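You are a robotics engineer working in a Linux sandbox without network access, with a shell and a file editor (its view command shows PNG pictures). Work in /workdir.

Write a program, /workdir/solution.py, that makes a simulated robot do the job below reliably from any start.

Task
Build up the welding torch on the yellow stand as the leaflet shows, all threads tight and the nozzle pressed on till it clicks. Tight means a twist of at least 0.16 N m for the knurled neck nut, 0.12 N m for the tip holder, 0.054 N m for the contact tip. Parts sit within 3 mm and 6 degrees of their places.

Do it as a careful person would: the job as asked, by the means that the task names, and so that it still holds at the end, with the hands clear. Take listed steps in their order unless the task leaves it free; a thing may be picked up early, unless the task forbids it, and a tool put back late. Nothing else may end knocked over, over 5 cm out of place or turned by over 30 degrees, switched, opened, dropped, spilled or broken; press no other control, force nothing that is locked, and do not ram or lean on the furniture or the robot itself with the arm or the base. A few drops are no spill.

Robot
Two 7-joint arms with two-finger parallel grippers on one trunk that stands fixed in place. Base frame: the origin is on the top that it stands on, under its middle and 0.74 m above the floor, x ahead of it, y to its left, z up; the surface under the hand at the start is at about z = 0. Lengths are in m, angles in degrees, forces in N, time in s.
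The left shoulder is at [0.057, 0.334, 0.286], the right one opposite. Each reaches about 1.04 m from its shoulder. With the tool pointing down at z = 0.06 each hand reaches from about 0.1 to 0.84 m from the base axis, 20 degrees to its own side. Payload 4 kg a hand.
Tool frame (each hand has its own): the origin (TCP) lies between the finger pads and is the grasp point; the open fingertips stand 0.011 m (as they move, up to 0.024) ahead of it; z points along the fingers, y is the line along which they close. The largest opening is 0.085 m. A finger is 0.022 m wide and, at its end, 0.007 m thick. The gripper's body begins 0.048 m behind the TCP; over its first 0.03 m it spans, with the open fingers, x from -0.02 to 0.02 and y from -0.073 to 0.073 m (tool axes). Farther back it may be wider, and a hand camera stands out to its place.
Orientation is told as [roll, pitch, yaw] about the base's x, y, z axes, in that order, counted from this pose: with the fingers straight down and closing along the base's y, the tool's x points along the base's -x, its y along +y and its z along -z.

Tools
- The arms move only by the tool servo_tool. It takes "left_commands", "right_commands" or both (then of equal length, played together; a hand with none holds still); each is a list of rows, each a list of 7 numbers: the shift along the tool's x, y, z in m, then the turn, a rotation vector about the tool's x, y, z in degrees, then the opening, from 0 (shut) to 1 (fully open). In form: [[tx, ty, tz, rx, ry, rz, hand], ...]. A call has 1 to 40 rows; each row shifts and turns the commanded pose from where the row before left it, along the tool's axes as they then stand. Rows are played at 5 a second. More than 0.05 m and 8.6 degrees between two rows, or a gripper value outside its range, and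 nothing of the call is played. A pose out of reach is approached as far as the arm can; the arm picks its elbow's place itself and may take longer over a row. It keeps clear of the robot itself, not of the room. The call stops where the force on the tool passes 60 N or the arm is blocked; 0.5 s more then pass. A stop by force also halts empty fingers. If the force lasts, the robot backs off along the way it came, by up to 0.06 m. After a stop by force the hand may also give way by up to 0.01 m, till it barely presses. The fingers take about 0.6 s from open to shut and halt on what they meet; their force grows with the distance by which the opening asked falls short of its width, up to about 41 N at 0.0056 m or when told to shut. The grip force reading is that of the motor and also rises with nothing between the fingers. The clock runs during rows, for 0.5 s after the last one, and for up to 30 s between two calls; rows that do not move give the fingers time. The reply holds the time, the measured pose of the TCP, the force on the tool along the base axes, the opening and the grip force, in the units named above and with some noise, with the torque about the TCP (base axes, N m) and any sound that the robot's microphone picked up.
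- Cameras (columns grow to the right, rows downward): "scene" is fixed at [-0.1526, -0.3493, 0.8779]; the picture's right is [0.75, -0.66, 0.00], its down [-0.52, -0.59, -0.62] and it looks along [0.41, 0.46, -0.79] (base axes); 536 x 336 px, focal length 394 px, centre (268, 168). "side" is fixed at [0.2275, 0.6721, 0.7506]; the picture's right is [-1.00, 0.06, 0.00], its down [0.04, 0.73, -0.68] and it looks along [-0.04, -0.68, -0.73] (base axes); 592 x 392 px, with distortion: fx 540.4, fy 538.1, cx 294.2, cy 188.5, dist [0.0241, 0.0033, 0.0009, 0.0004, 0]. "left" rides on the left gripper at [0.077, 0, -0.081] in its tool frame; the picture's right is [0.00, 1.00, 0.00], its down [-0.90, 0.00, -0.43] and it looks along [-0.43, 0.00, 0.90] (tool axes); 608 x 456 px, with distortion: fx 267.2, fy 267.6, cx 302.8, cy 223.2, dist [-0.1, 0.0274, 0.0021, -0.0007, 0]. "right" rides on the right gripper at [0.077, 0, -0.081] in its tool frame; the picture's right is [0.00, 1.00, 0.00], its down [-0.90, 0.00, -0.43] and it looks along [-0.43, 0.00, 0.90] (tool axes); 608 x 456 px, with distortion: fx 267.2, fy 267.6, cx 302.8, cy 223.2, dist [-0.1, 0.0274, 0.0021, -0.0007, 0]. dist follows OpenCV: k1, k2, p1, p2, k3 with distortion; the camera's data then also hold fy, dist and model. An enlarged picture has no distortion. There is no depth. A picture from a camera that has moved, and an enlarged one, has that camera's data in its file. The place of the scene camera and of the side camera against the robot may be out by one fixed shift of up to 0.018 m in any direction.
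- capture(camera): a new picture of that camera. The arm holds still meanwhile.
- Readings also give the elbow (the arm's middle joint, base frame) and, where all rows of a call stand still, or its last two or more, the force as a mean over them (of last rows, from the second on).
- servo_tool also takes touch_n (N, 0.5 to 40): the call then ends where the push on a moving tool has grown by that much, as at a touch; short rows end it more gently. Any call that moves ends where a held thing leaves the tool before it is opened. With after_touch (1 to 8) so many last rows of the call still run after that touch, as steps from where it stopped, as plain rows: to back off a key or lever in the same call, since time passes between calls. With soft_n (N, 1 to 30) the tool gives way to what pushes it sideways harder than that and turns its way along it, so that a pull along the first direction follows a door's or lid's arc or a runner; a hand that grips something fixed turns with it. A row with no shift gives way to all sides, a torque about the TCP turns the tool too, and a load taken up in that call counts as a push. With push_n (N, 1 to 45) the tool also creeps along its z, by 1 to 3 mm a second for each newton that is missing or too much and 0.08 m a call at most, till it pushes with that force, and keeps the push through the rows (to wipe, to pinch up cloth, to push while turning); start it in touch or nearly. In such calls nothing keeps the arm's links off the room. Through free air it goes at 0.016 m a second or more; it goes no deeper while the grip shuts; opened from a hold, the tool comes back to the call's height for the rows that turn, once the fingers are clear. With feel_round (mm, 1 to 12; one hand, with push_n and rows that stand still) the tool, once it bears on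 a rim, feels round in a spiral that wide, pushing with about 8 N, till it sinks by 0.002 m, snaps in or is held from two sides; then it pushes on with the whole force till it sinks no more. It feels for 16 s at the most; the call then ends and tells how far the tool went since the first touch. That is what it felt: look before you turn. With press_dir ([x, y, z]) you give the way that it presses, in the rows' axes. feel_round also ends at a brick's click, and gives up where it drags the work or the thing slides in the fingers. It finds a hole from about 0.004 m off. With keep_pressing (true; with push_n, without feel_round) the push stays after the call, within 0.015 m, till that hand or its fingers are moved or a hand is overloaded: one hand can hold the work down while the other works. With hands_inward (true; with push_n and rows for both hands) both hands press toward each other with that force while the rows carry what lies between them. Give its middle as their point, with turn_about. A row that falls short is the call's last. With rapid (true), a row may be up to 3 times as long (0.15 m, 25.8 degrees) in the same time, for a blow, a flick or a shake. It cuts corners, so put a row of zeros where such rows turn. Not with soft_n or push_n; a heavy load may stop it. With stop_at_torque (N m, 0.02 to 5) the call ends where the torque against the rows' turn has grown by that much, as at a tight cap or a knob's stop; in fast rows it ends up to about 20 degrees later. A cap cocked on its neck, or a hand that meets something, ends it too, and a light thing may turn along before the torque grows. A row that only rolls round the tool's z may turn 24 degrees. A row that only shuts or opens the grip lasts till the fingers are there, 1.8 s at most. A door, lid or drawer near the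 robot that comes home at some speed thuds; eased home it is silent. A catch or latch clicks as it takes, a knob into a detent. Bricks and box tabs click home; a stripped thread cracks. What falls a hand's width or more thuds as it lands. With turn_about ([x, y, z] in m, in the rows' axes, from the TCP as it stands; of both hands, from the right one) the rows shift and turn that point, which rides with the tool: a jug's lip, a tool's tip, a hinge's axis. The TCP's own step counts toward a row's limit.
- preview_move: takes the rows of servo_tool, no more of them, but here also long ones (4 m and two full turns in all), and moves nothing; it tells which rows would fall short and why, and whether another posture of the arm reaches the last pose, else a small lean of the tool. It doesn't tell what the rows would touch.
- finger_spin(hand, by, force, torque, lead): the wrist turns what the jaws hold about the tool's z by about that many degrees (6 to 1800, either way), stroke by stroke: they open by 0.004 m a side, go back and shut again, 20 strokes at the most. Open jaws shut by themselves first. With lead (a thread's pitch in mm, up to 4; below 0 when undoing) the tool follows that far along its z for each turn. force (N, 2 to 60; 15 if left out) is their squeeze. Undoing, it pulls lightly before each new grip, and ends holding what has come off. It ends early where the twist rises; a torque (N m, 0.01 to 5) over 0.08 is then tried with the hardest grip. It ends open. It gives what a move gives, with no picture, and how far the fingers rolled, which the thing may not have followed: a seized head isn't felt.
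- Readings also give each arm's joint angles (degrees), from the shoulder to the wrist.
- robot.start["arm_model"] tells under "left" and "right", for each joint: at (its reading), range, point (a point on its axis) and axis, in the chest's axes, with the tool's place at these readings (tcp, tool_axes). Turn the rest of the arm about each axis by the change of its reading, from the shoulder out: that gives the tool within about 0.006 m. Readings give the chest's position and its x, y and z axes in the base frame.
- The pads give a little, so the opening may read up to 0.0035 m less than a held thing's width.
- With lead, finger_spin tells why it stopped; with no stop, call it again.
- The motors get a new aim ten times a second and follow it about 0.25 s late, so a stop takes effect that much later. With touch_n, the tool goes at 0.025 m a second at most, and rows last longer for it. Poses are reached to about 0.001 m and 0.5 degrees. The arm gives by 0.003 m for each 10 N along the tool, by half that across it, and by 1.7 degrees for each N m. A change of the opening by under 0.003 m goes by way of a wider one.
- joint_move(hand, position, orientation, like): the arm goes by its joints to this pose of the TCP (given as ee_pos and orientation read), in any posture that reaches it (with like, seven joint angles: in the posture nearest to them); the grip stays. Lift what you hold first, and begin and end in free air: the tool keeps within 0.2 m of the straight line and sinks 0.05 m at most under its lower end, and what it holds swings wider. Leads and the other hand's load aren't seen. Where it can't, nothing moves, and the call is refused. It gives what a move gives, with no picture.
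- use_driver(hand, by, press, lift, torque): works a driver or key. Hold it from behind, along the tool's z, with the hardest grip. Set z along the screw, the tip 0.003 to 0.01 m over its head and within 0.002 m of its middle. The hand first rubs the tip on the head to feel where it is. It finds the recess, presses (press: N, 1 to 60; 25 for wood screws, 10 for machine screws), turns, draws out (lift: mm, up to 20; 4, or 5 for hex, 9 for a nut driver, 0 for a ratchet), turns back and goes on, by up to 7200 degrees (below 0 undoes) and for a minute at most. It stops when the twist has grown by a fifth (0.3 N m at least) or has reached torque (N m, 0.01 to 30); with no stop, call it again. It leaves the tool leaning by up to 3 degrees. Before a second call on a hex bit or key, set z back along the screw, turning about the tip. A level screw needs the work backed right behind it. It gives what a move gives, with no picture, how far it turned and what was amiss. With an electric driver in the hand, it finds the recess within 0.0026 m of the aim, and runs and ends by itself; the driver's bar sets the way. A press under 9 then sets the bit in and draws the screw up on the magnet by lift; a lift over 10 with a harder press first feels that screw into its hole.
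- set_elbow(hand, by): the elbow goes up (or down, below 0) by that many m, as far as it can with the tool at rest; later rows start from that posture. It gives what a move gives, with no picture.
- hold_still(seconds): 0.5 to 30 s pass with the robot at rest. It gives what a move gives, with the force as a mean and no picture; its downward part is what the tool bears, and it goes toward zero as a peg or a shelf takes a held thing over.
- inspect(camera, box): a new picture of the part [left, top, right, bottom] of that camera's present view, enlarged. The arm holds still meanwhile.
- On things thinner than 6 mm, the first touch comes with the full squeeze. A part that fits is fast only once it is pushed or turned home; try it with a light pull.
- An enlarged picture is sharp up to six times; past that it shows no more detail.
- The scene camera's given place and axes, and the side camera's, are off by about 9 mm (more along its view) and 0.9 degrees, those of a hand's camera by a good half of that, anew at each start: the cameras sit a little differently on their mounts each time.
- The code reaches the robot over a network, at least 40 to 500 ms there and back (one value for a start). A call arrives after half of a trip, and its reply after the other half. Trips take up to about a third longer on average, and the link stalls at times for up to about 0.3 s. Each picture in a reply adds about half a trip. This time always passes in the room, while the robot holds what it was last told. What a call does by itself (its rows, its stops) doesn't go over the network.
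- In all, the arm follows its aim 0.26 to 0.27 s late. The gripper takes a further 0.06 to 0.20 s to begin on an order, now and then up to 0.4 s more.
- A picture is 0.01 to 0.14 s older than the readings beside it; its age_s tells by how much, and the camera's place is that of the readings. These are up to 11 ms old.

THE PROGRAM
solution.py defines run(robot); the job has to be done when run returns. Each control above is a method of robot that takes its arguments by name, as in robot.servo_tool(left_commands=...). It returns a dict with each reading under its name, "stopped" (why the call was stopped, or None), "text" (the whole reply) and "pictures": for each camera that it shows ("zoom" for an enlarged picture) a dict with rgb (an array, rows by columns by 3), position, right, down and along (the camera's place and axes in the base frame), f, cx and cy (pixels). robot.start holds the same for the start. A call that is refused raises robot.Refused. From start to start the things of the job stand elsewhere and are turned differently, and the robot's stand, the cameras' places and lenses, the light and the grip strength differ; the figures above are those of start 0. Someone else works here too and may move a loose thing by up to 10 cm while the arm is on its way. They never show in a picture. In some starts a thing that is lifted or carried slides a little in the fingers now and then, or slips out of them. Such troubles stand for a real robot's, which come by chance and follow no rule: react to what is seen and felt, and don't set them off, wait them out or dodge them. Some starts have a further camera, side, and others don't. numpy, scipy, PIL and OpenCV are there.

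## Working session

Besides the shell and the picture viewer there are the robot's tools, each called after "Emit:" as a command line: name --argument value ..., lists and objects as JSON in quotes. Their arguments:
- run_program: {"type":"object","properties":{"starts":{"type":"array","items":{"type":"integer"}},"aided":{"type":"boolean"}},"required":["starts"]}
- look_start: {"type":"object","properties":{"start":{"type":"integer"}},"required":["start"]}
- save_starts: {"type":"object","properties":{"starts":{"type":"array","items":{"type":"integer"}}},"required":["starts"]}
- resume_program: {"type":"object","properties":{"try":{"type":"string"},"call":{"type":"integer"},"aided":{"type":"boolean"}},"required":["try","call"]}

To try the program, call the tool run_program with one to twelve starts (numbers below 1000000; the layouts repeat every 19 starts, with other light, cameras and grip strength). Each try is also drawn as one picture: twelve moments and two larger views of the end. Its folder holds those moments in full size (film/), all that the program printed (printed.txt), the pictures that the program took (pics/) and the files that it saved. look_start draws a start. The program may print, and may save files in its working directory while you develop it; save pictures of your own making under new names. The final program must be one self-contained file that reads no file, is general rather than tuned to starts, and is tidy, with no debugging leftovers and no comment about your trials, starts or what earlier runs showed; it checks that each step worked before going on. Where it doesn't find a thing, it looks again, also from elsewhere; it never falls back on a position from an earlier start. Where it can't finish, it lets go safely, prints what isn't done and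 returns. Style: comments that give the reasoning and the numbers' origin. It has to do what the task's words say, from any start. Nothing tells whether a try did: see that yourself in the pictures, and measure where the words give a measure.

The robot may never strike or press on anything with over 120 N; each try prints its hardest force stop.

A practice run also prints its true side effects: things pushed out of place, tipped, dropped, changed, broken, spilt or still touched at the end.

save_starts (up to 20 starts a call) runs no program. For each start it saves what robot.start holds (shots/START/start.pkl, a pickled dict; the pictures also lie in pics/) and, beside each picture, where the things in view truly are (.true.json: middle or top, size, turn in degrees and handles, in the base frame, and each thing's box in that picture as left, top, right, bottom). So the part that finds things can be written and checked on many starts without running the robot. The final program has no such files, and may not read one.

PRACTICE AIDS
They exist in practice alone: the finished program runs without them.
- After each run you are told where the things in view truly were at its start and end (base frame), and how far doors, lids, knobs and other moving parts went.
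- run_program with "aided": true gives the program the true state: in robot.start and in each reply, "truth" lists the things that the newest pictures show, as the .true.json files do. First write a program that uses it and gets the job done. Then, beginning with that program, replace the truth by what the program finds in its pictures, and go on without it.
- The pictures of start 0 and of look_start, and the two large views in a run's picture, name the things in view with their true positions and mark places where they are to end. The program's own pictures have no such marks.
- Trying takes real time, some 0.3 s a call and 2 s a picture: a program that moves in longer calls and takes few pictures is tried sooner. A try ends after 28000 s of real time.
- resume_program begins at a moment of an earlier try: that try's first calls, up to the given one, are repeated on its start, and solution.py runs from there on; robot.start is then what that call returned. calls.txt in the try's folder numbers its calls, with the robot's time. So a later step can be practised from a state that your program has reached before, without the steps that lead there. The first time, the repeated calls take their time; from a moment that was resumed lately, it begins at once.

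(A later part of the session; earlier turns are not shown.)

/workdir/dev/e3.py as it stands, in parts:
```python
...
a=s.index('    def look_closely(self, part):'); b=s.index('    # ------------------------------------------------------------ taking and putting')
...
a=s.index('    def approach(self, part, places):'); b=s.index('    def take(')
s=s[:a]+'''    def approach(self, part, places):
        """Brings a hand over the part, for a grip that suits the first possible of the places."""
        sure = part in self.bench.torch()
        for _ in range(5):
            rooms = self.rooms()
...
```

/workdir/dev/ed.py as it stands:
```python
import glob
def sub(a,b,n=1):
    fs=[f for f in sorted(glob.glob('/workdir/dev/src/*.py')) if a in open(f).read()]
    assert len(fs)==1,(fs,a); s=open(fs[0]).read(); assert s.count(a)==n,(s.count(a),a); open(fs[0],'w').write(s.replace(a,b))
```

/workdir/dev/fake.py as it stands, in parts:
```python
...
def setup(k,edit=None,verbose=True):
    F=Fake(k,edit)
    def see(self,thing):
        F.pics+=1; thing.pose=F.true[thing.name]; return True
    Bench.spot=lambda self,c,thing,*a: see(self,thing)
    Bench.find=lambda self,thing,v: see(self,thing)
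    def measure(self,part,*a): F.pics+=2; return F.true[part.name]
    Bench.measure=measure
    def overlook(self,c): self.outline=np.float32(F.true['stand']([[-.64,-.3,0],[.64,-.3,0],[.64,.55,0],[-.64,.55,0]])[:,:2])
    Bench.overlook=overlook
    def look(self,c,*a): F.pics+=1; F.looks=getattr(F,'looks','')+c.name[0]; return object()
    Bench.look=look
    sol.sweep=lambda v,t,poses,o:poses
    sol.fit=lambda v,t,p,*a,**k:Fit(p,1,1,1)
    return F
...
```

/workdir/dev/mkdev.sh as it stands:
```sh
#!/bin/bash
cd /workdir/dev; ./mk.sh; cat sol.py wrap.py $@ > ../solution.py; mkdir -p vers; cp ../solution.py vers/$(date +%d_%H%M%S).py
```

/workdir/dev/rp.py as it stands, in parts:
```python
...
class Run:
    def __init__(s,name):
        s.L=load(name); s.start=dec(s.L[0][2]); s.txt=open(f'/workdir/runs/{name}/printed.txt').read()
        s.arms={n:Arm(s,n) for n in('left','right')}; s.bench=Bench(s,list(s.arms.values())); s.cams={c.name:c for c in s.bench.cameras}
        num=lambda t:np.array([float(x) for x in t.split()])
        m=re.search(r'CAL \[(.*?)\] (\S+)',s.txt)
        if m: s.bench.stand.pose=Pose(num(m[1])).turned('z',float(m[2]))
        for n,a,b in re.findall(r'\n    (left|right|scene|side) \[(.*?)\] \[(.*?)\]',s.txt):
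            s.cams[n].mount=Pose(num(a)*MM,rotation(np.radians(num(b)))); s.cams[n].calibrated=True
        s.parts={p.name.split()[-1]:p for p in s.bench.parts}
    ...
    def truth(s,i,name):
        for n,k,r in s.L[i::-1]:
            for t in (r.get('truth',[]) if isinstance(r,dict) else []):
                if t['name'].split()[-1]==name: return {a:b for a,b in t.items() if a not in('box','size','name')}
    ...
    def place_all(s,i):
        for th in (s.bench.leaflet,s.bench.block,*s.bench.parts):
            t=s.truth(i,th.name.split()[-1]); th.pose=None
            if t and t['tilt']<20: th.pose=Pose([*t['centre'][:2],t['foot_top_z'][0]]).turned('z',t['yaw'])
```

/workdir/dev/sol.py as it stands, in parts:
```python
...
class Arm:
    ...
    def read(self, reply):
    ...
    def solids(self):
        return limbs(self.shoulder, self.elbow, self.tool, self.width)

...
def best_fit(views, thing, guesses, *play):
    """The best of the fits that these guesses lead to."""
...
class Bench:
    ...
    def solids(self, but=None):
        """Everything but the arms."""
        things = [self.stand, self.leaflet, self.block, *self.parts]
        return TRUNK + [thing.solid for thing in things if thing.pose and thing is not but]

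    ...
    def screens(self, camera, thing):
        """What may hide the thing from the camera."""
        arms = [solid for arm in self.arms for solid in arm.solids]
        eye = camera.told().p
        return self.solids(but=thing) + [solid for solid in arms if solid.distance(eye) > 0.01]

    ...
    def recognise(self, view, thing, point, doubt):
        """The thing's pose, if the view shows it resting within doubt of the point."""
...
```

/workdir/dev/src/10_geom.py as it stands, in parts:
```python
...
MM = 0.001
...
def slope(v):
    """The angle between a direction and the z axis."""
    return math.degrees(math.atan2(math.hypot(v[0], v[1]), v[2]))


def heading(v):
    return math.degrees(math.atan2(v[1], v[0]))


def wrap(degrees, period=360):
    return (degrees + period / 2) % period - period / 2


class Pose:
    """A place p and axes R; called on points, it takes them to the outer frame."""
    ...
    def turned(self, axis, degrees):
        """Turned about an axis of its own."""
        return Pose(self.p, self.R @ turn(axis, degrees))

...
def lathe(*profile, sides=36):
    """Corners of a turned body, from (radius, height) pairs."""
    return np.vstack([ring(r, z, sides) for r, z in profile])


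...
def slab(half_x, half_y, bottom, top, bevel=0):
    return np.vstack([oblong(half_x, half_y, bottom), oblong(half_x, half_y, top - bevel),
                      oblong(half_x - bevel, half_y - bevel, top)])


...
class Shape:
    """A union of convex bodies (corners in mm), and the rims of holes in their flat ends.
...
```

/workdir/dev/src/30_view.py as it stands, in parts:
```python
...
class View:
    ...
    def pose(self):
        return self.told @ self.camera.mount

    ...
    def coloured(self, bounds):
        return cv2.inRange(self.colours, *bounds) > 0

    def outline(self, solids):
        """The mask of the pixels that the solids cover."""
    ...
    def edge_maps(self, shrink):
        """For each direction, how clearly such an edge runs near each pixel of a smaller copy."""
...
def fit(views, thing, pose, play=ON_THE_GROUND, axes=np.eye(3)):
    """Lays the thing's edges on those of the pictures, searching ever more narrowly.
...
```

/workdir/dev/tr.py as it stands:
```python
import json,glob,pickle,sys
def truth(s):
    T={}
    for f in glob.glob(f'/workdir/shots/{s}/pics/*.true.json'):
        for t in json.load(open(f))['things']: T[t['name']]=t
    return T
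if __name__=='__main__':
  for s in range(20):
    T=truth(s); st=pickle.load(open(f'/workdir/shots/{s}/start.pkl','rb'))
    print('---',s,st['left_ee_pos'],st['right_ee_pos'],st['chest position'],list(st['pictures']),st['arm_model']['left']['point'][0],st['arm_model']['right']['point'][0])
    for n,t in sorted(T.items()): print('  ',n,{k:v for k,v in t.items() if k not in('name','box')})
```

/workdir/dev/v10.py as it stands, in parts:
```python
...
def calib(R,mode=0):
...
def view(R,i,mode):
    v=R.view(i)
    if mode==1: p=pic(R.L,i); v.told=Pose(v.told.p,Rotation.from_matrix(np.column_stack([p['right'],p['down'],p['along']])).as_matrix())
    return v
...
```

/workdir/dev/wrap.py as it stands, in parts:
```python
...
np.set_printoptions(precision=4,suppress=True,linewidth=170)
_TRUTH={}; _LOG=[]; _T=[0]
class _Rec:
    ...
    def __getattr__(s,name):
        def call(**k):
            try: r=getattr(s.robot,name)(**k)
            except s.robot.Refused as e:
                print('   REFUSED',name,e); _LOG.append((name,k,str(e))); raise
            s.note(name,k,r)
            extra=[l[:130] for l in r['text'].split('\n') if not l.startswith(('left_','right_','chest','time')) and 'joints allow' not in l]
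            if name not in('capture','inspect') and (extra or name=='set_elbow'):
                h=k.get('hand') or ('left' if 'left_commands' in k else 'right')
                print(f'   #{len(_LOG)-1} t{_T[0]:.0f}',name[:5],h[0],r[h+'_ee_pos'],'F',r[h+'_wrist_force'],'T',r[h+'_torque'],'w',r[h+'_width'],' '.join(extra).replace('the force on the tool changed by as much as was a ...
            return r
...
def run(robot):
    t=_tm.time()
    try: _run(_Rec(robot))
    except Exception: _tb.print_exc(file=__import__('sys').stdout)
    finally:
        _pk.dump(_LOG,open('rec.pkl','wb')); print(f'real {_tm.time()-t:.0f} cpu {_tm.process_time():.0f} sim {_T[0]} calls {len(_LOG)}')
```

View /workdir/dev/m.png

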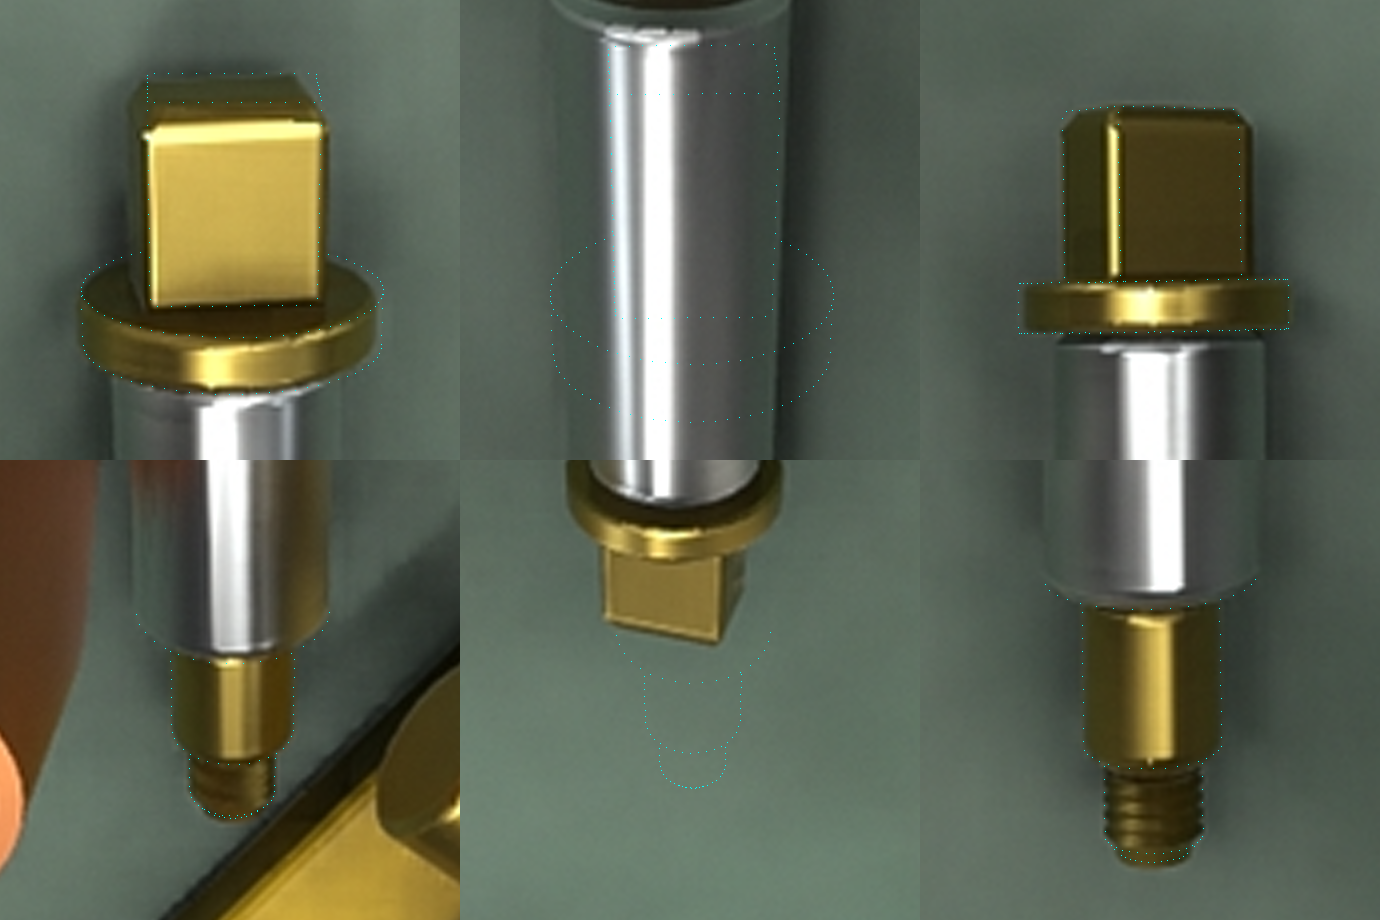

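```bash
cd /workdir/dev; export OMP_NUM_THREADS=1 OPENBLAS_NUM_THREADS=1; cat > e4.py <<'EOF'
from ed import sub
sub('''    def edge_maps(self, shrink):
        """For each direction, how clearly such an edge runs near each pixel of a smaller copy."""
        vivid, level = (cv2.resize(image, None, fx=shrink, fy=shrink, interpolation=cv2.INTER_AREA)
                        for image in (self.vivid, self.level))
''','''    def edge_maps(self, shrink, bounds):
        """For each direction, how clearly such an edge runs near each pixel of a smaller copy.

        Edges that border on the given colour count three times as much as others.
        """
        vivid, level, tint = (cv2.resize(image, None, fx=shrink, fy=shrink, interpolation=cv2.INTER_AREA)
                              for image in (self.vivid, self.level, np.float32(self.coloured(bounds))))
        weight = np.clip(cv2.dilate(3 * tint, np.ones((3, 3))), 1 / 3, 1)
''')
sub("maps.append(np.float32(clear))","maps.append(np.float32(clear * weight))")
sub("view.edge_maps(shrink)","view.edge_maps(shrink, thing.colour)")
sub("Shape([slab(6, 4, 0, 14), lathe","Shape([slab(6, 4, -14, 0, bevel=1) * (1, 1, -1), lathe")
sub('''        share = 2 * span * self.first.focal[1] / ((point - pose.p) @ pose.axis) / size[1]
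''','''        share = 2 * span * self.first.focal[1] / size[1] / max((point - pose.p) @ pose.axis - span / 2, MM)
''')
EOF
python3 e4.py; ./mkdev.sh; cat > v11.py <<'EOF'
from v10 import *
for name,ids in (('019_start5',(46,56,142,175,191,227,230,245,282,285,429,433,607,608,619)),):
  R=Run(name); calib(R); nk=R.parts['neck']; ims=[];lab=[]
  for i in ids:
    if R.L[i][0]!='inspect': continue
    R.place_all(i); v=R.view(i); t=R.truth(i,'neck'); c=np.array(t['centre'])
    v.screens=[s for s in R.bench.screens(v.camera,nk) if v.outline([s]).any()]
    t0=time.time(); P=R.bench.recognise(v,nk,c+(0.01,0.02,0),0.064)
    if P: f=fit([v],nk,P); print(i,v.camera.name,t['yaw'],t['tilt'],((P(nk.shape.middle)-c)*1e3).round(1),f'{f.support:.2f} c{f.tint:.2f} tilt {slope(P.axis):.0f} yaw {heading(P.R[:,0]):.0f} roll {heading(P.R[2])%180:.0f} {time.time()-t0:.1f}s')
    else: print(i,'NONE')
EOF
python3 v11.py; python3 fake.py 12
```

```text
0 [ 0.4401 -0.1099  0.    ] 0.11 miss 0.248 0.2s left [ 0.2  2.2 11.9] [-0.04  0.27 -0.04] right [-0.2  1.3  0.2] [-0.27  0.13  0.21]
46 left 10.0 0 [0.7 0.  0. ] 0.73 c0.23 tilt 0 yaw 10 roll 0 1.8s
56 right 10.0 0 [0.6 0.4 0. ] 0.71 c0.31 tilt 0 yaw 10 roll 0 1.9s
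142 left -15.0 0 [ 0.8 -1.   0. ] 0.74 c0.22 tilt 0 yaw 166 roll 0 1.8s
175 right -15.0 0 [ 0.5 -0.2  0. ] 0.74 c0.29 tilt 0 yaw 57 roll 0 1.8s
191 right -15.0 0 [ 0.6 -0.3  0. ] 0.72 c0.28 tilt 0 yaw 71 roll 0 1.8s
227 left -50.0 92 [-0.1 -0.9 -0.3] 0.74 c0.20 tilt 92 yaw -50 roll 106 1.7s
230 left -50.0 92 [-0.2 -0.1 -0.3] 0.69 c0.28 tilt 92 yaw -50 roll 92 1.8s
245 left -70.0 92 [-0.2 -1.6 -0.3] 0.70 c0.12 tilt 92 yaw -69 roll 108 1.8s
282 left -70.0 92 [ 0.1 -1.  -0.3] 0.78 c0.26 tilt 92 yaw -70 roll 103 1.8s
285 left -70.0 92 [ 0.3 -0.2 -0.3] 0.68 c0.24 tilt 92 yaw -69 roll 115 1.8s
429 right -149.0 92 [-1.  -1.3 -0.3] 0.75 c0.24 tilt 92 yaw -150 roll 113 1.9s
433 left -149.0 92 [-0.3 -0.1 -0.3] 0.69 c0.24 tilt 92 yaw -149 roll 118 2.0s
607 scene -149.0 92 [ 3.2 -2.9 -0.3] 0.77 c0.27 tilt 92 yaw -149 roll 111 2.0s
608 side -149.0 92 [ 3.9 -3.4 -0.3] 0.75 c0.31 tilt 92 yaw -149 roll 112 2.0s
619 left -149.0 92 [ 0.1 -0.  -0.3] 0.79 c0.21 tilt 92 yaw -149 roll 125 2.0s
## 12 
   Giving up: the stand does not show well from close by. Not done: torch neck, knurled neck nut, insulator, tip holder, gas diffuser, contact tip, gas nozzle lrllllrrrr sim 76 calls 18 pics 12 cpu 1
```

```bash
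cd /workdir/dev; export OMP_NUM_THREADS=1 OPENBLAS_NUM_THREADS=1; sed -i 's/sol.fit=lambda v,t,p,\*a,\*\*k:Fit(p,1,1,1)/sol.fit=lambda v,t,p,*a,**k:Fit(p,[1],1,1,1); sol.reconcile=lambda s,p,pl:(p,0)/' fake.py; cat > v13.py <<'EOF'
from v10 import *
R=Run('019_start5'); calib(R); nk=R.parts['neck']; G=[]
for ids in ((227,230),(245,282,285),(429,433,607,608,619)):
    vs=[]
    for i in ids:
        R.place_all(i); v=R.view(i); v.screens=[s for s in R.bench.screens(v.camera,nk) if v.outline([s]).any()]
        vs.append((v,R.bench.recognise(v,nk,np.array(R.truth(i,'neck')['centre']),0.02)))
    G.append(vs)
for i in (63,83,122,198,293,313):
    v=R.view(i); t=R.truth(i,'neck'); v.screens=[s for a in R.arms.values() for s in a.solids[:2]]
    P=Pose([*t['centre'][:2],t['foot_top_z'][0]]).turned('z',t['yaw']); G.append([(v,P)])
for hx,hy,bv in ((6,4,1),(6,4.5,1),(6,5,1),(6.3,4.3,1),(6,4.5,0.7),(5.7,4.2,0.7),(5.7,3.7,0.7),(6,4,0.6),(6,4,1.3)):
    nk.shape=Shape([slab(hx,hy,-14,0,bevel=bv)*(1,1,-1),lathe((11,14),(11,18)),lathe((8.5,18),(8.5,89)),lathe((5.5,89),(5.5,102)),lathe((3.9,102),(3.9,109),(3,110))],chrome=(18.1,88.9))
    out=[];S=[]
    for vs in G:
        fs=[best_fit([v],nk,[P],(5,5,2,1,1,5)) for v,P in vs]; S+=[f.support for f in fs]
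        out.append([round(heading(f.pose.R[2])%180) for f in fs] if len(vs)>1 else round(wrap(heading(fs[0].pose.R[:,0])-heading(vs[0][1].R[:,0]),180),1))
    print(hx,hy,bv,f'{np.mean(S):.3f}',out)
EOF
python3 v13.py
```

```text
0 [ 0.4401 -0.1099  0.    ] 0.11 miss 0.248 0.2s left [ 0.2  2.2 11.9] [-0.04  0.27 -0.04] right [-0.2  1.3  0.2] [-0.27  0.13  0.21]
6 4 1 0.744 [[107, 93], [108, 103, 115], [112, 126, 112, 113, 1], -1.4, -0.7, 11.1, 4.0, -52.1, -4.8]
6 4.5 1 0.753 [[104, 93], [107, 102, 113], [112, 122, 121, 110, 124], -0.7, -0.8, 6.3, 0.2, -4.2, 1.9]
6 5 1 0.751 [[103, 92], [106, 101, 111], [120, 119, 121, 119, 121], -0.8, -0.4, 1.9, 7.4, -4.1, -3.4]
6.3 4.3 1 0.767 [[107, 99], [108, 106, 108], [114, 117, 112, 112, 126], 0.0, -0.3, 7.3, 1.7, -0.5, -1.3]
6 4.5 0.7 0.756 [[104, 93], [106, 103, 113], [112, 122, 110, 120, 124], -0.3, -0.3, 6.0, 4.1, -4.4, 0.7]
5.7 4.2 0.7 0.735 [[101, 97], [105, 99, 51], [111, 118, 109, 109, 1], -0.7, 0.1, 5.5, 7.6, 65.4, -8.5]
5.7 3.7 0.7 0.726 [[102, 92], [106, 101, 180], [14, 1, 112, 112, 8], -1.7, 21.9, -1.6, 7.6, -88.6, -10.4]
6 4 0.6 0.751 [[104, 97], [108, 104, 114], [112, 2, 111, 111, 126], -1.4, -1.1, 12.3, 2.5, -3.2, -3.9]
6 4 1.3 0.738 [[104, 92], [108, 104, 115], [112, 2, 111, 112, 1], -58.2, 2.5, -0.2, -62.3, -51.9, 88.6]
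```

```bash
cd /workdir/dev; export OMP_NUM_THREADS=1 OPENBLAS_NUM_THREADS=1; sed -i 's/^for hx,hy,bv in .*/for hx,hy,bv in ((6.5,4.5,1),(6.5,4.5,0.7),(6.3,4.3,0.7),(6.4,4.6,0.8),(6.7,4.7,1),(7,5,1),(6.5,5,1)):/' v13.py; python3 v13.py
```

```text
0 [ 0.4401 -0.1099  0.    ] 0.11 miss 0.248 0.2s left [ 0.2  2.2 11.9] [-0.04  0.27 -0.04] right [-0.2  1.3  0.2] [-0.27  0.13  0.21]
6.5 4.5 1 0.768 [[108, 101], [108, 106, 78], [115, 116, 123, 112, 114], -0.3, -0.3, 5.4, 1.2, -0.7, -1.4]
6.5 4.5 0.7 0.763 [[108, 101], [108, 107, 148], [115, 116, 113, 121, 114], 0.1, -0.1, 6.0, 1.9, -0.8, -2.0]
6.3 4.3 0.7 0.767 [[107, 100], [108, 105, 108], [114, 124, 112, 112, 114], -0.3, -0.7, 8.5, 1.0, -0.5, -1.0]
6.4 4.6 0.8 0.768 [[107, 100], [107, 105, 77], [114, 116, 112, 121, 113], 0.1, -0.4, 4.2, 2.3, -0.7, -1.3]
6.7 4.7 1 0.758 [[109, 90], [110, 106, 5], [57, 75, 124, 122, 114], 0.9, -1.3, 3.4, 1.5, -1.0, -2.4]
7 5 1 0.736 [[125, 89], [109, 128, 88], [58, 152, 124, 121, 22], -5.2, -0.5, -0.2, 0.7, 1.5, 1.1]
6.5 5 1 0.762 [[95, 100], [106, 103, 80], [123, 114, 123, 120, 111], -0.7, -0.4, 1.3, 2.3, -1.7, -2.7]
```

```bash
cd /workdir/dev; export OMP_NUM_THREADS=1 OPENBLAS_NUM_THREADS=1; python3 - <<'EOF'
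from ed import sub
sub("slab(6, 4, -14, 0, bevel=1)","slab(6.35, 4.35, -14, 0, bevel=0.9)")
s=open('wrap.py').read()
s=s.replace("_TRUTH={};","_F=open('log.txt','w'); _print=print; _T0=_tm.time(); _CAP=1500\ndef print(*a):\n    _print(*a,file=_F,flush=True)\n    if str(a[0]).startswith(('The ','Giv','real')) and not a[0].endswith('is on.'): _print(*a)\n_TRUTH={};")
s=s.replace("        def call(**k):\n","        def call(**k):\n            assert _tm.time()-_T0<_CAP,'dev time cap'\n")
s=s.replace("except Exception: _tb.print_exc(file=__import__('sys').stdout)","except Exception as e: _tb.print_exc(file=_F); _print('EXC',repr(e))")
s=s.replace("' '.join(extra).replace('the force on the tool changed by as much as was asked','TOUCH')[:110]","' '.join(extra).replace('the force on the tool changed by as much as was asked','TOUCH').split('; the comm')[0].replace('stopped in ','').replace(' (right hand)','').replace(' (left hand)','')[:90]")
s=s.replace("l[:130] for l","l for l")
open('wrap.py','w').write(s)
s=open('rp.py').read()
s=s.replace("s.txt=open(f'/workdir/runs/{name}/printed.txt').read()","s.txt=''.join(open(f).read() for f in glob.glob(f'/workdir/runs/{name}/[lp]*.txt'))")
open('rp.py','w').write(s)
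EOF
./mkdev.sh; python3 fake.py 12
```

```text
## 12 [neck r -20 z107 1s] [nut r -30 z27 4s] <l -20 arc 210 4s> [insulator l 0 z30 0s] [holder l 0 z28 0s] <r 0 arc 240 0s> [diffuser r 0 z28 0s] [tip l -10 z36 1s] <l 0 arc 285 0s> [nozzle r 0 z64 0s] 
   The torch is built up. lrllllrrrrss sim 826 calls 238 pics 66 cpu 14
```

Emit:
run_program --starts '[5,0,8,3,2]' --aided true

```text
start 5: the program ran to its end; ended at 1297 s after 657 calls; force stops 0; side effects: none; picture: runs/020_start5/film.png
truly, at the start (base frame, m): torch neck middle [0.703, -0.017, 0.065], turned 10.0 degrees; insulator middle [0.103, -0.19, 0.007], turned -106.0 degrees; gas diffuser middle [0.335, -0.239, 0.007], turned 18.0 degrees; knurled neck nut middle [0.257, -0.147, 0.01], turned -156.0 degrees; tip holder middle [0.672, -0.186, 0.014], turned -135.0 degrees; contact tip middle [0.736, -0.191, 0.016], turned -109.0 degrees; gas nozzle middle [0.432, -0.014, 0.034], turned -65.0 degrees; leaflet middle [0.496, 0.222, 0.133], turned -1.0 degrees
truly, at the end (base frame, m): torch neck middle [0.44, -0.11, 0.138], turned 0.0 degrees; insulator middle [0.44, -0.109, 0.179], turned -62.0 degrees; gas diffuser middle [0.239, -0.141, 0.007], turned 24.0 degrees; knurled neck nut middle [0.44, -0.11, 0.098], turned -100.0 degrees; tip holder middle [0.44, -0.11, 0.203], turned 91.0 degrees; contact tip middle [0.736, -0.191, 0.016], turned -109.0 degrees; gas nozzle middle [0.432, -0.014, 0.034], turned -65.0 degrees; leaflet middle [0.496, 0.222, 0.133], turned -1.0 degrees
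The tip holder: it is not down on its seat.
The gas diffuser: it catches on its way down.
The gas diffuser: it catches on its way down.
The gas diffuser: it catches on its way down.
The gas diffuser: it catches on its way down.
The gas diffuser: it catches on its way down.
The gas diffuser: it catches on its way down.
Giving up: the gas diffuser is nowhere to be seen. Not done: gas diffuser, contact tip, gas nozzle
real 1429 cpu 44 sim 1297.2 calls 658

start 0: the program ran to its end; ended at 1198 s after 394 calls; force stops 0; side effects: none; picture: runs/020_start0/film.png
truly, at the start (base frame, m): torch neck middle [0.256, -0.318, 0.065], turned -115.0 degrees; insulator middle [0.236, 0.143, 0.007], turned -139.0 degrees; gas diffuser middle [0.259, 0.243, 0.007], turned 4.0 degrees; knurled neck nut middle [0.28, -0.098, 0.01], turned 39.0 degrees; tip holder middle [0.207, -0.145, 0.014], turned -62.0 degrees; contact tip middle [0.191, -0.076, 0.026], turned 65.0 degrees; gas nozzle middle [0.206, 0.286, 0.034], turned -100.0 degrees; leaflet middle [0.537, 0.029, 0.133], turned -108.0 degrees; nylon block middle [0.269, -0.291, 0.012], turned -115.0 degrees
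truly, at the end (base frame, m): torch neck middle [0.19, -0.04, 0.138], turned 88.0 degrees; insulator middle [0.19, -0.04, 0.179], turned -149.0 degrees; gas diffuser middle [0.19, -0.04, 0.205], turned -30.0 degrees; knurled neck nut middle [0.19, -0.04, 0.099], turned -9.0 degrees; tip holder middle [0.19, -0.04, 0.2], turned -92.0 degrees; contact tip middle [0.191, -0.076, 0.026], turned 65.0 degrees; gas nozzle middle [0.206, 0.286, 0.034], turned -100.0 degrees; nylon block middle [0.269, -0.291, 0.012], turned -115.0 degrees; leaflet middle [0.537, 0.029, 0.133], turned -108.0 degrees
The torch neck: it catches on its way down.
The tip holder: it turns without coming tight.
The contact tip: no hand can get at it.
The contact tip: no hand can get at it.
EXC AssertionError('dev time cap')
real 1502 cpu 429 sim 1197.6 calls 395

start 8: the program ran to its end; ended at 40 s after 17 calls; force stops 0; side effects: none; picture: runs/020_start8/film.png
truly, at the start (base frame, m): torch neck middle [0.833, -0.207, 0.065], turned -36.0 degrees; insulator middle [0.222, -0.121, 0.007], turned 156.0 degrees; gas diffuser middle [0.387, -0.068, 0.007], turned 127.0 degrees; knurled neck nut middle [0.689, -0.152, 0.01], turned -157.0 degrees; tip holder middle [0.565, 0.003, 0.014], turned -130.0 degrees; contact tip middle [0.608, -0.004, 0.016], turned -96.0 degrees; gas nozzle middle [0.294, -0.056, 0.034], turned -132.0 degrees; leaflet middle [0.579, 0.178, 0.133], turned 1.0 degrees
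truly, at the end (base frame, m): torch neck middle [0.833, -0.207, 0.065], turned -36.0 degrees; insulator middle [0.222, -0.121, 0.007], turned 156.0 degrees; gas diffuser middle [0.387, -0.068, 0.007], turned 127.0 degrees; knurled neck nut middle [0.689, -0.152, 0.01], turned -157.0 degrees; tip holder middle [0.565, 0.003, 0.014], turned -130.0 degrees; contact tip middle [0.608, -0.004, 0.016], turned -96.0 degrees; gas nozzle middle [0.294, -0.056, 0.034], turned -132.0 degrees
Giving up: the left hand fell short of its aim. Not done: torch neck, knurled neck nut, insulator, tip holder, gas diffuser, contact tip, gas nozzle
real 39 cpu 4 sim 39.7 calls 18

start 3: the program ran to its end; ended at 428 s after 123 calls; force stops 0; side effects: none; picture: runs/020_start3/film.png
truly, at the start (base frame, m): torch neck middle [0.299, -0.461, 0.065], turned -68.0 degrees; insulator middle [0.289, 0.156, 0.007], turned 153.0 degrees; gas diffuser middle [0.049, 0.178, 0.007], turned 74.0 degrees; knurled neck nut middle [0.066, -0.173, 0.01], turned -143.0 degrees; tip holder middle [0.279, 0.016, 0.014], turned -80.0 degrees; contact tip middle [0.255, -0.542, 0.016], turned 131.0 degrees; gas nozzle middle [0.357, -0.044, 0.034], turned 57.0 degrees; leaflet middle [0.544, -0.239, 0.133], turned -106.0 degrees; nylon block middle [0.287, -0.433, 0.012], turned -68.0 degrees
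truly, at the end (base frame, m): torch neck middle [0.143, -0.232, 0.014], turned 172.0 degrees; insulator middle [0.289, 0.156, 0.007], turned 153.0 degrees; gas diffuser middle [0.049, 0.178, 0.007], turned 74.0 degrees; knurled neck nut middle [0.066, -0.173, 0.01], turned -143.0 degrees; tip holder middle [0.279, 0.016, 0.014], turned -80.0 degrees; contact tip middle [0.255, -0.542, 0.016], turned 131.0 degrees; gas nozzle middle [0.357, -0.044, 0.034], turned 57.0 degrees
The torch neck: it did not stay in its place.
The torch neck: no hand can get at it.
The torch neck: no hand can get at it.
The torch neck: no hand can get at it.
The torch neck: no hand can get at it.
The torch neck: no hand can get at it.
Giving up: the torch neck will not go on. Not done: torch neck, knurled neck nut, insulator, tip holder, gas diffuser, contact tip, gas nozzle
real 563 cpu 218 sim 427.7 calls 124

start 2: the program ran to its end; ended at 1498 s after 507 calls; force stops 0; side effects: ts tip is still touched; picture: runs/020_start2/film.png
truly, at the start (base frame, m): torch neck middle [0.689, -0.104, 0.065], turned 7.0 degrees; insulator middle [0.282, -0.137, 0.007], turned -116.0 degrees; gas diffuser middle [0.224, -0.041, 0.007], turned 152.0 degrees; knurled neck nut middle [0.202, -0.266, 0.01], turned -85.0 degrees; tip holder middle [0.612, 0.046, 0.014], turned 160.0 degrees; contact tip middle [0.445, -0.145, 0.026], turned -161.0 degrees; gas nozzle middle [0.287, -0.074, 0.034], turned -143.0 degrees; leaflet middle [0.506, 0.246, 0.133], turned -11.0 degrees; nylon block middle [0.659, -0.108, 0.012], turned 7.0 degrees
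truly, at the end (base frame, m): torch neck middle [0.44, -0.11, 0.138], turned -3.0 degrees; insulator middle [0.44, -0.109, 0.179], turned -106.0 degrees; gas diffuser middle [0.439, -0.11, 0.205], turned 167.0 degrees; knurled neck nut middle [0.44, -0.11, 0.101], turned -102.0 degrees; tip holder middle [0.44, -0.11, 0.2], turned -81.0 degrees; contact tip middle [0.44, -0.109, 0.224], turned -146.0 degrees; gas nozzle middle [0.287, -0.074, 0.034], turned -143.0 degrees; nylon block middle [0.659, -0.108, 0.012], turned 6.0 degrees; leaflet middle [0.506, 0.246, 0.133], turned -11.0 degrees
The insulator: the fingers closed to 0 mm, which is not its width.
The tip holder: it slipped out of the fingers.
The tip holder: it slipped out of the fingers.
The tip holder: it slipped out of the fingers.
The contact tip: it turns without coming tight.
EXC AssertionError('dev time cap')
real 1501 cpu 97 sim 1497.9 calls 508
```

```bash
cd /workdir/dev; wc -l src/*; ls /workdir/runs | tail -12; cat mk.sh mkdev.sh wrap.py ed.py
```

```text
   29 src/00_head.py
  203 src/10_geom.py
  136 src/20_things.py
  272 src/30_view.py
   79 src/40_body.py
  114 src/50_arm.py
  177 src/60_bench.py
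  222 src/70_plan.py
  473 src/80_job.py
 1705 total
014_start2
015_start2
016_start2
018_start14
018_start9
019_start12
019_start5
020_start0
020_start2
020_start3
020_start5
020_start8
#!/bin/bash
cat /workdir/dev/src/*.py > /workdir/dev/sol.py
#!/bin/bash
cd /workdir/dev; ./mk.sh; cat sol.py wrap.py $@ > ../solution.py; mkdir -p vers; cp ../solution.py vers/$(date +%d_%H%M%S).py


# ======== DEV WRAPPER (not part of the final program)
import pickle as _pk, time as _tm, traceback as _tb
np.set_printoptions(precision=4,suppress=True,linewidth=170)
_F=open('log.txt','w'); _print=print; _T0=_tm.time(); _CAP=1500
def print(*a):
    _print(*a,file=_F,flush=True)
    if str(a[0]).startswith(('The ','Giv','real')) and not a[0].endswith('is on.'): _print(*a)
_TRUTH={}; _LOG=[]; _T=[0]
class _Rec:
    def __init__(s,robot):
        s.robot=robot; s.start=robot.start; s.Refused=robot.Refused; s.note('start',{},robot.start)
    def note(s,name,k,r):
        for t in r.get('truth',[]): _TRUTH[t['name']]=t
        _T[0]=r.get('time',_T[0])
        r=dict(r); r['pictures']={c:{**p,'rgb':cv2.imencode('.png',np.ascontiguousarray(p['rgb']))[1]} for c,p in r.get('pictures',{}).items()}
        _LOG.append((name,k,r))
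    def __getattr__(s,name):
        def call(**k):
            assert _tm.time()-_T0<_CAP,'dev time cap'
            try: r=getattr(s.robot,name)(**k)
            except s.robot.Refused as e:
                print('   REFUSED',name,e); _LOG.append((name,k,str(e))); raise
            s.note(name,k,r)
            extra=[l for l in r['text'].split('\n') if not l.startswith(('left_','right_','chest','time')) and 'joints allow' not in l]
            if name not in('capture','inspect') and (extra or name=='set_elbow'):
                h=k.get('hand') or ('left' if 'left_commands' in k else 'right')
                print(f'   #{len(_LOG)-1} t{_T[0]:.0f}',name[:5],h[0],r[h+'_ee_pos'],'F',r[h+'_wrist_force'],'T',r[h+'_torque'],'w',r[h+'_width'],' '.join(extra).replace('the force on the tool changed by as much as was asked','TOUCH').split('; the comm')[0].replace('stopped in ','').replace(' (right hand)','').replace(' (left hand)','')[:90])
            return r
        return call
_fit=fit; _FITS=[]
def fit(views,thing,*a,**k):
    f=_fit(views,thing,*a,**k); _FITS.append(f); f.views=views; return f
def _trace(cls,name):
    old=getattr(cls,name)
    def new(self,*a,**k):
        del _FITS[:]; t=_tm.process_time(); r=old(self,*a,**k); thing=next(x for x in a if isinstance(x,Thing))
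        fs=sorted(_FITS,key=lambda f:-f.merit); tr=_TRUTH.get(thing.name)
        if fs:
            f=fs[0]; m=f.pose(thing.shape.middle); alt=[g.merit for g in fs if abs(slope(g.pose.axis)-slope(f.pose.axis))>30]
            print(f' #{len(_LOG)-1} t{_T[0]:.0f} {name[:4]} {thing.name.split()[-1]}','+'.join(v.camera.name[:2] for v in f.views),'OK' if r else 'NO',f's{f.support:.2f} sh{f.share:.2f} c{f.tint:.2f} alt{max(alt,default=0):.2f}',m,f'tilt{slope(f.pose.axis):.1f}',
                  f"err {np.round((m-tr['centre'])*1e3,1)} T{tr['tilt']}" if tr else '',f'{_tm.process_time()-t:.1f}s')
            _HOOK(name,thing,f,r)
        return r
    setattr(cls,name,new)
_HOOK=lambda *a:None
_trace(Bench,'recognise'); _trace(Bench,'measure')
def _lean(part,tool):
    g=part.pose.inv()@tool; return round(np.degrees(np.arctan2(g.R[2,0],-g.R[2,2])))
_pp,_ps=plan_pick,plan_strokes
def plan_pick(rooms,part,*a):
    c=_pp(rooms,part,*a); print('PLAN',part.name,f'{c[0].name} lean {_lean(part,c[1])} {c[1].p} q {inverse(c[0].shoulder,c[1]).round()}' if c else 'NONE'); return c
def plan_strokes(rooms,part,*a):
    c=_ps(rooms,part,*a); print('STROKES',f'{c[0].name} lean {_lean(part,c[1])} z {c[1].p[2]:.4f} arc {c[2]}' if c else 'NONE'); return c
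_cal=Job.calibrate
def _cal2(self):
    _cal(self); print('CAL',self.bench.stand.pose.p,round(heading(self.bench.stand.pose.R[:,0]),2),*[f'\n    {c.name} {np.round(c.mount.p*1e3,1)} {np.round(np.degrees(rotvec(c.mount.R)),2)}' for c in self.bench.cameras])
Job.calibrate=_cal2
_run=run
def run(robot):
    t=_tm.time()
    try: _run(_Rec(robot))
    except Exception as e: _tb.print_exc(file=_F); _print('EXC',repr(e))
    finally:
        _pk.dump(_LOG,open('rec.pkl','wb')); print(f'real {_tm.time()-t:.0f} cpu {_tm.process_time():.0f} sim {_T[0]} calls {len(_LOG)}')
import glob
def sub(a,b,n=1):
    fs=[f for f in sorted(glob.glob('/workdir/dev/src/*.py')) if a in open(f).read()]
    assert len(fs)==1,(fs,a); s=open(fs[0]).read(); assert s.count(a)==n,(s.count(a),a); open(fs[0],'w').write(s.replace(a,b))
```

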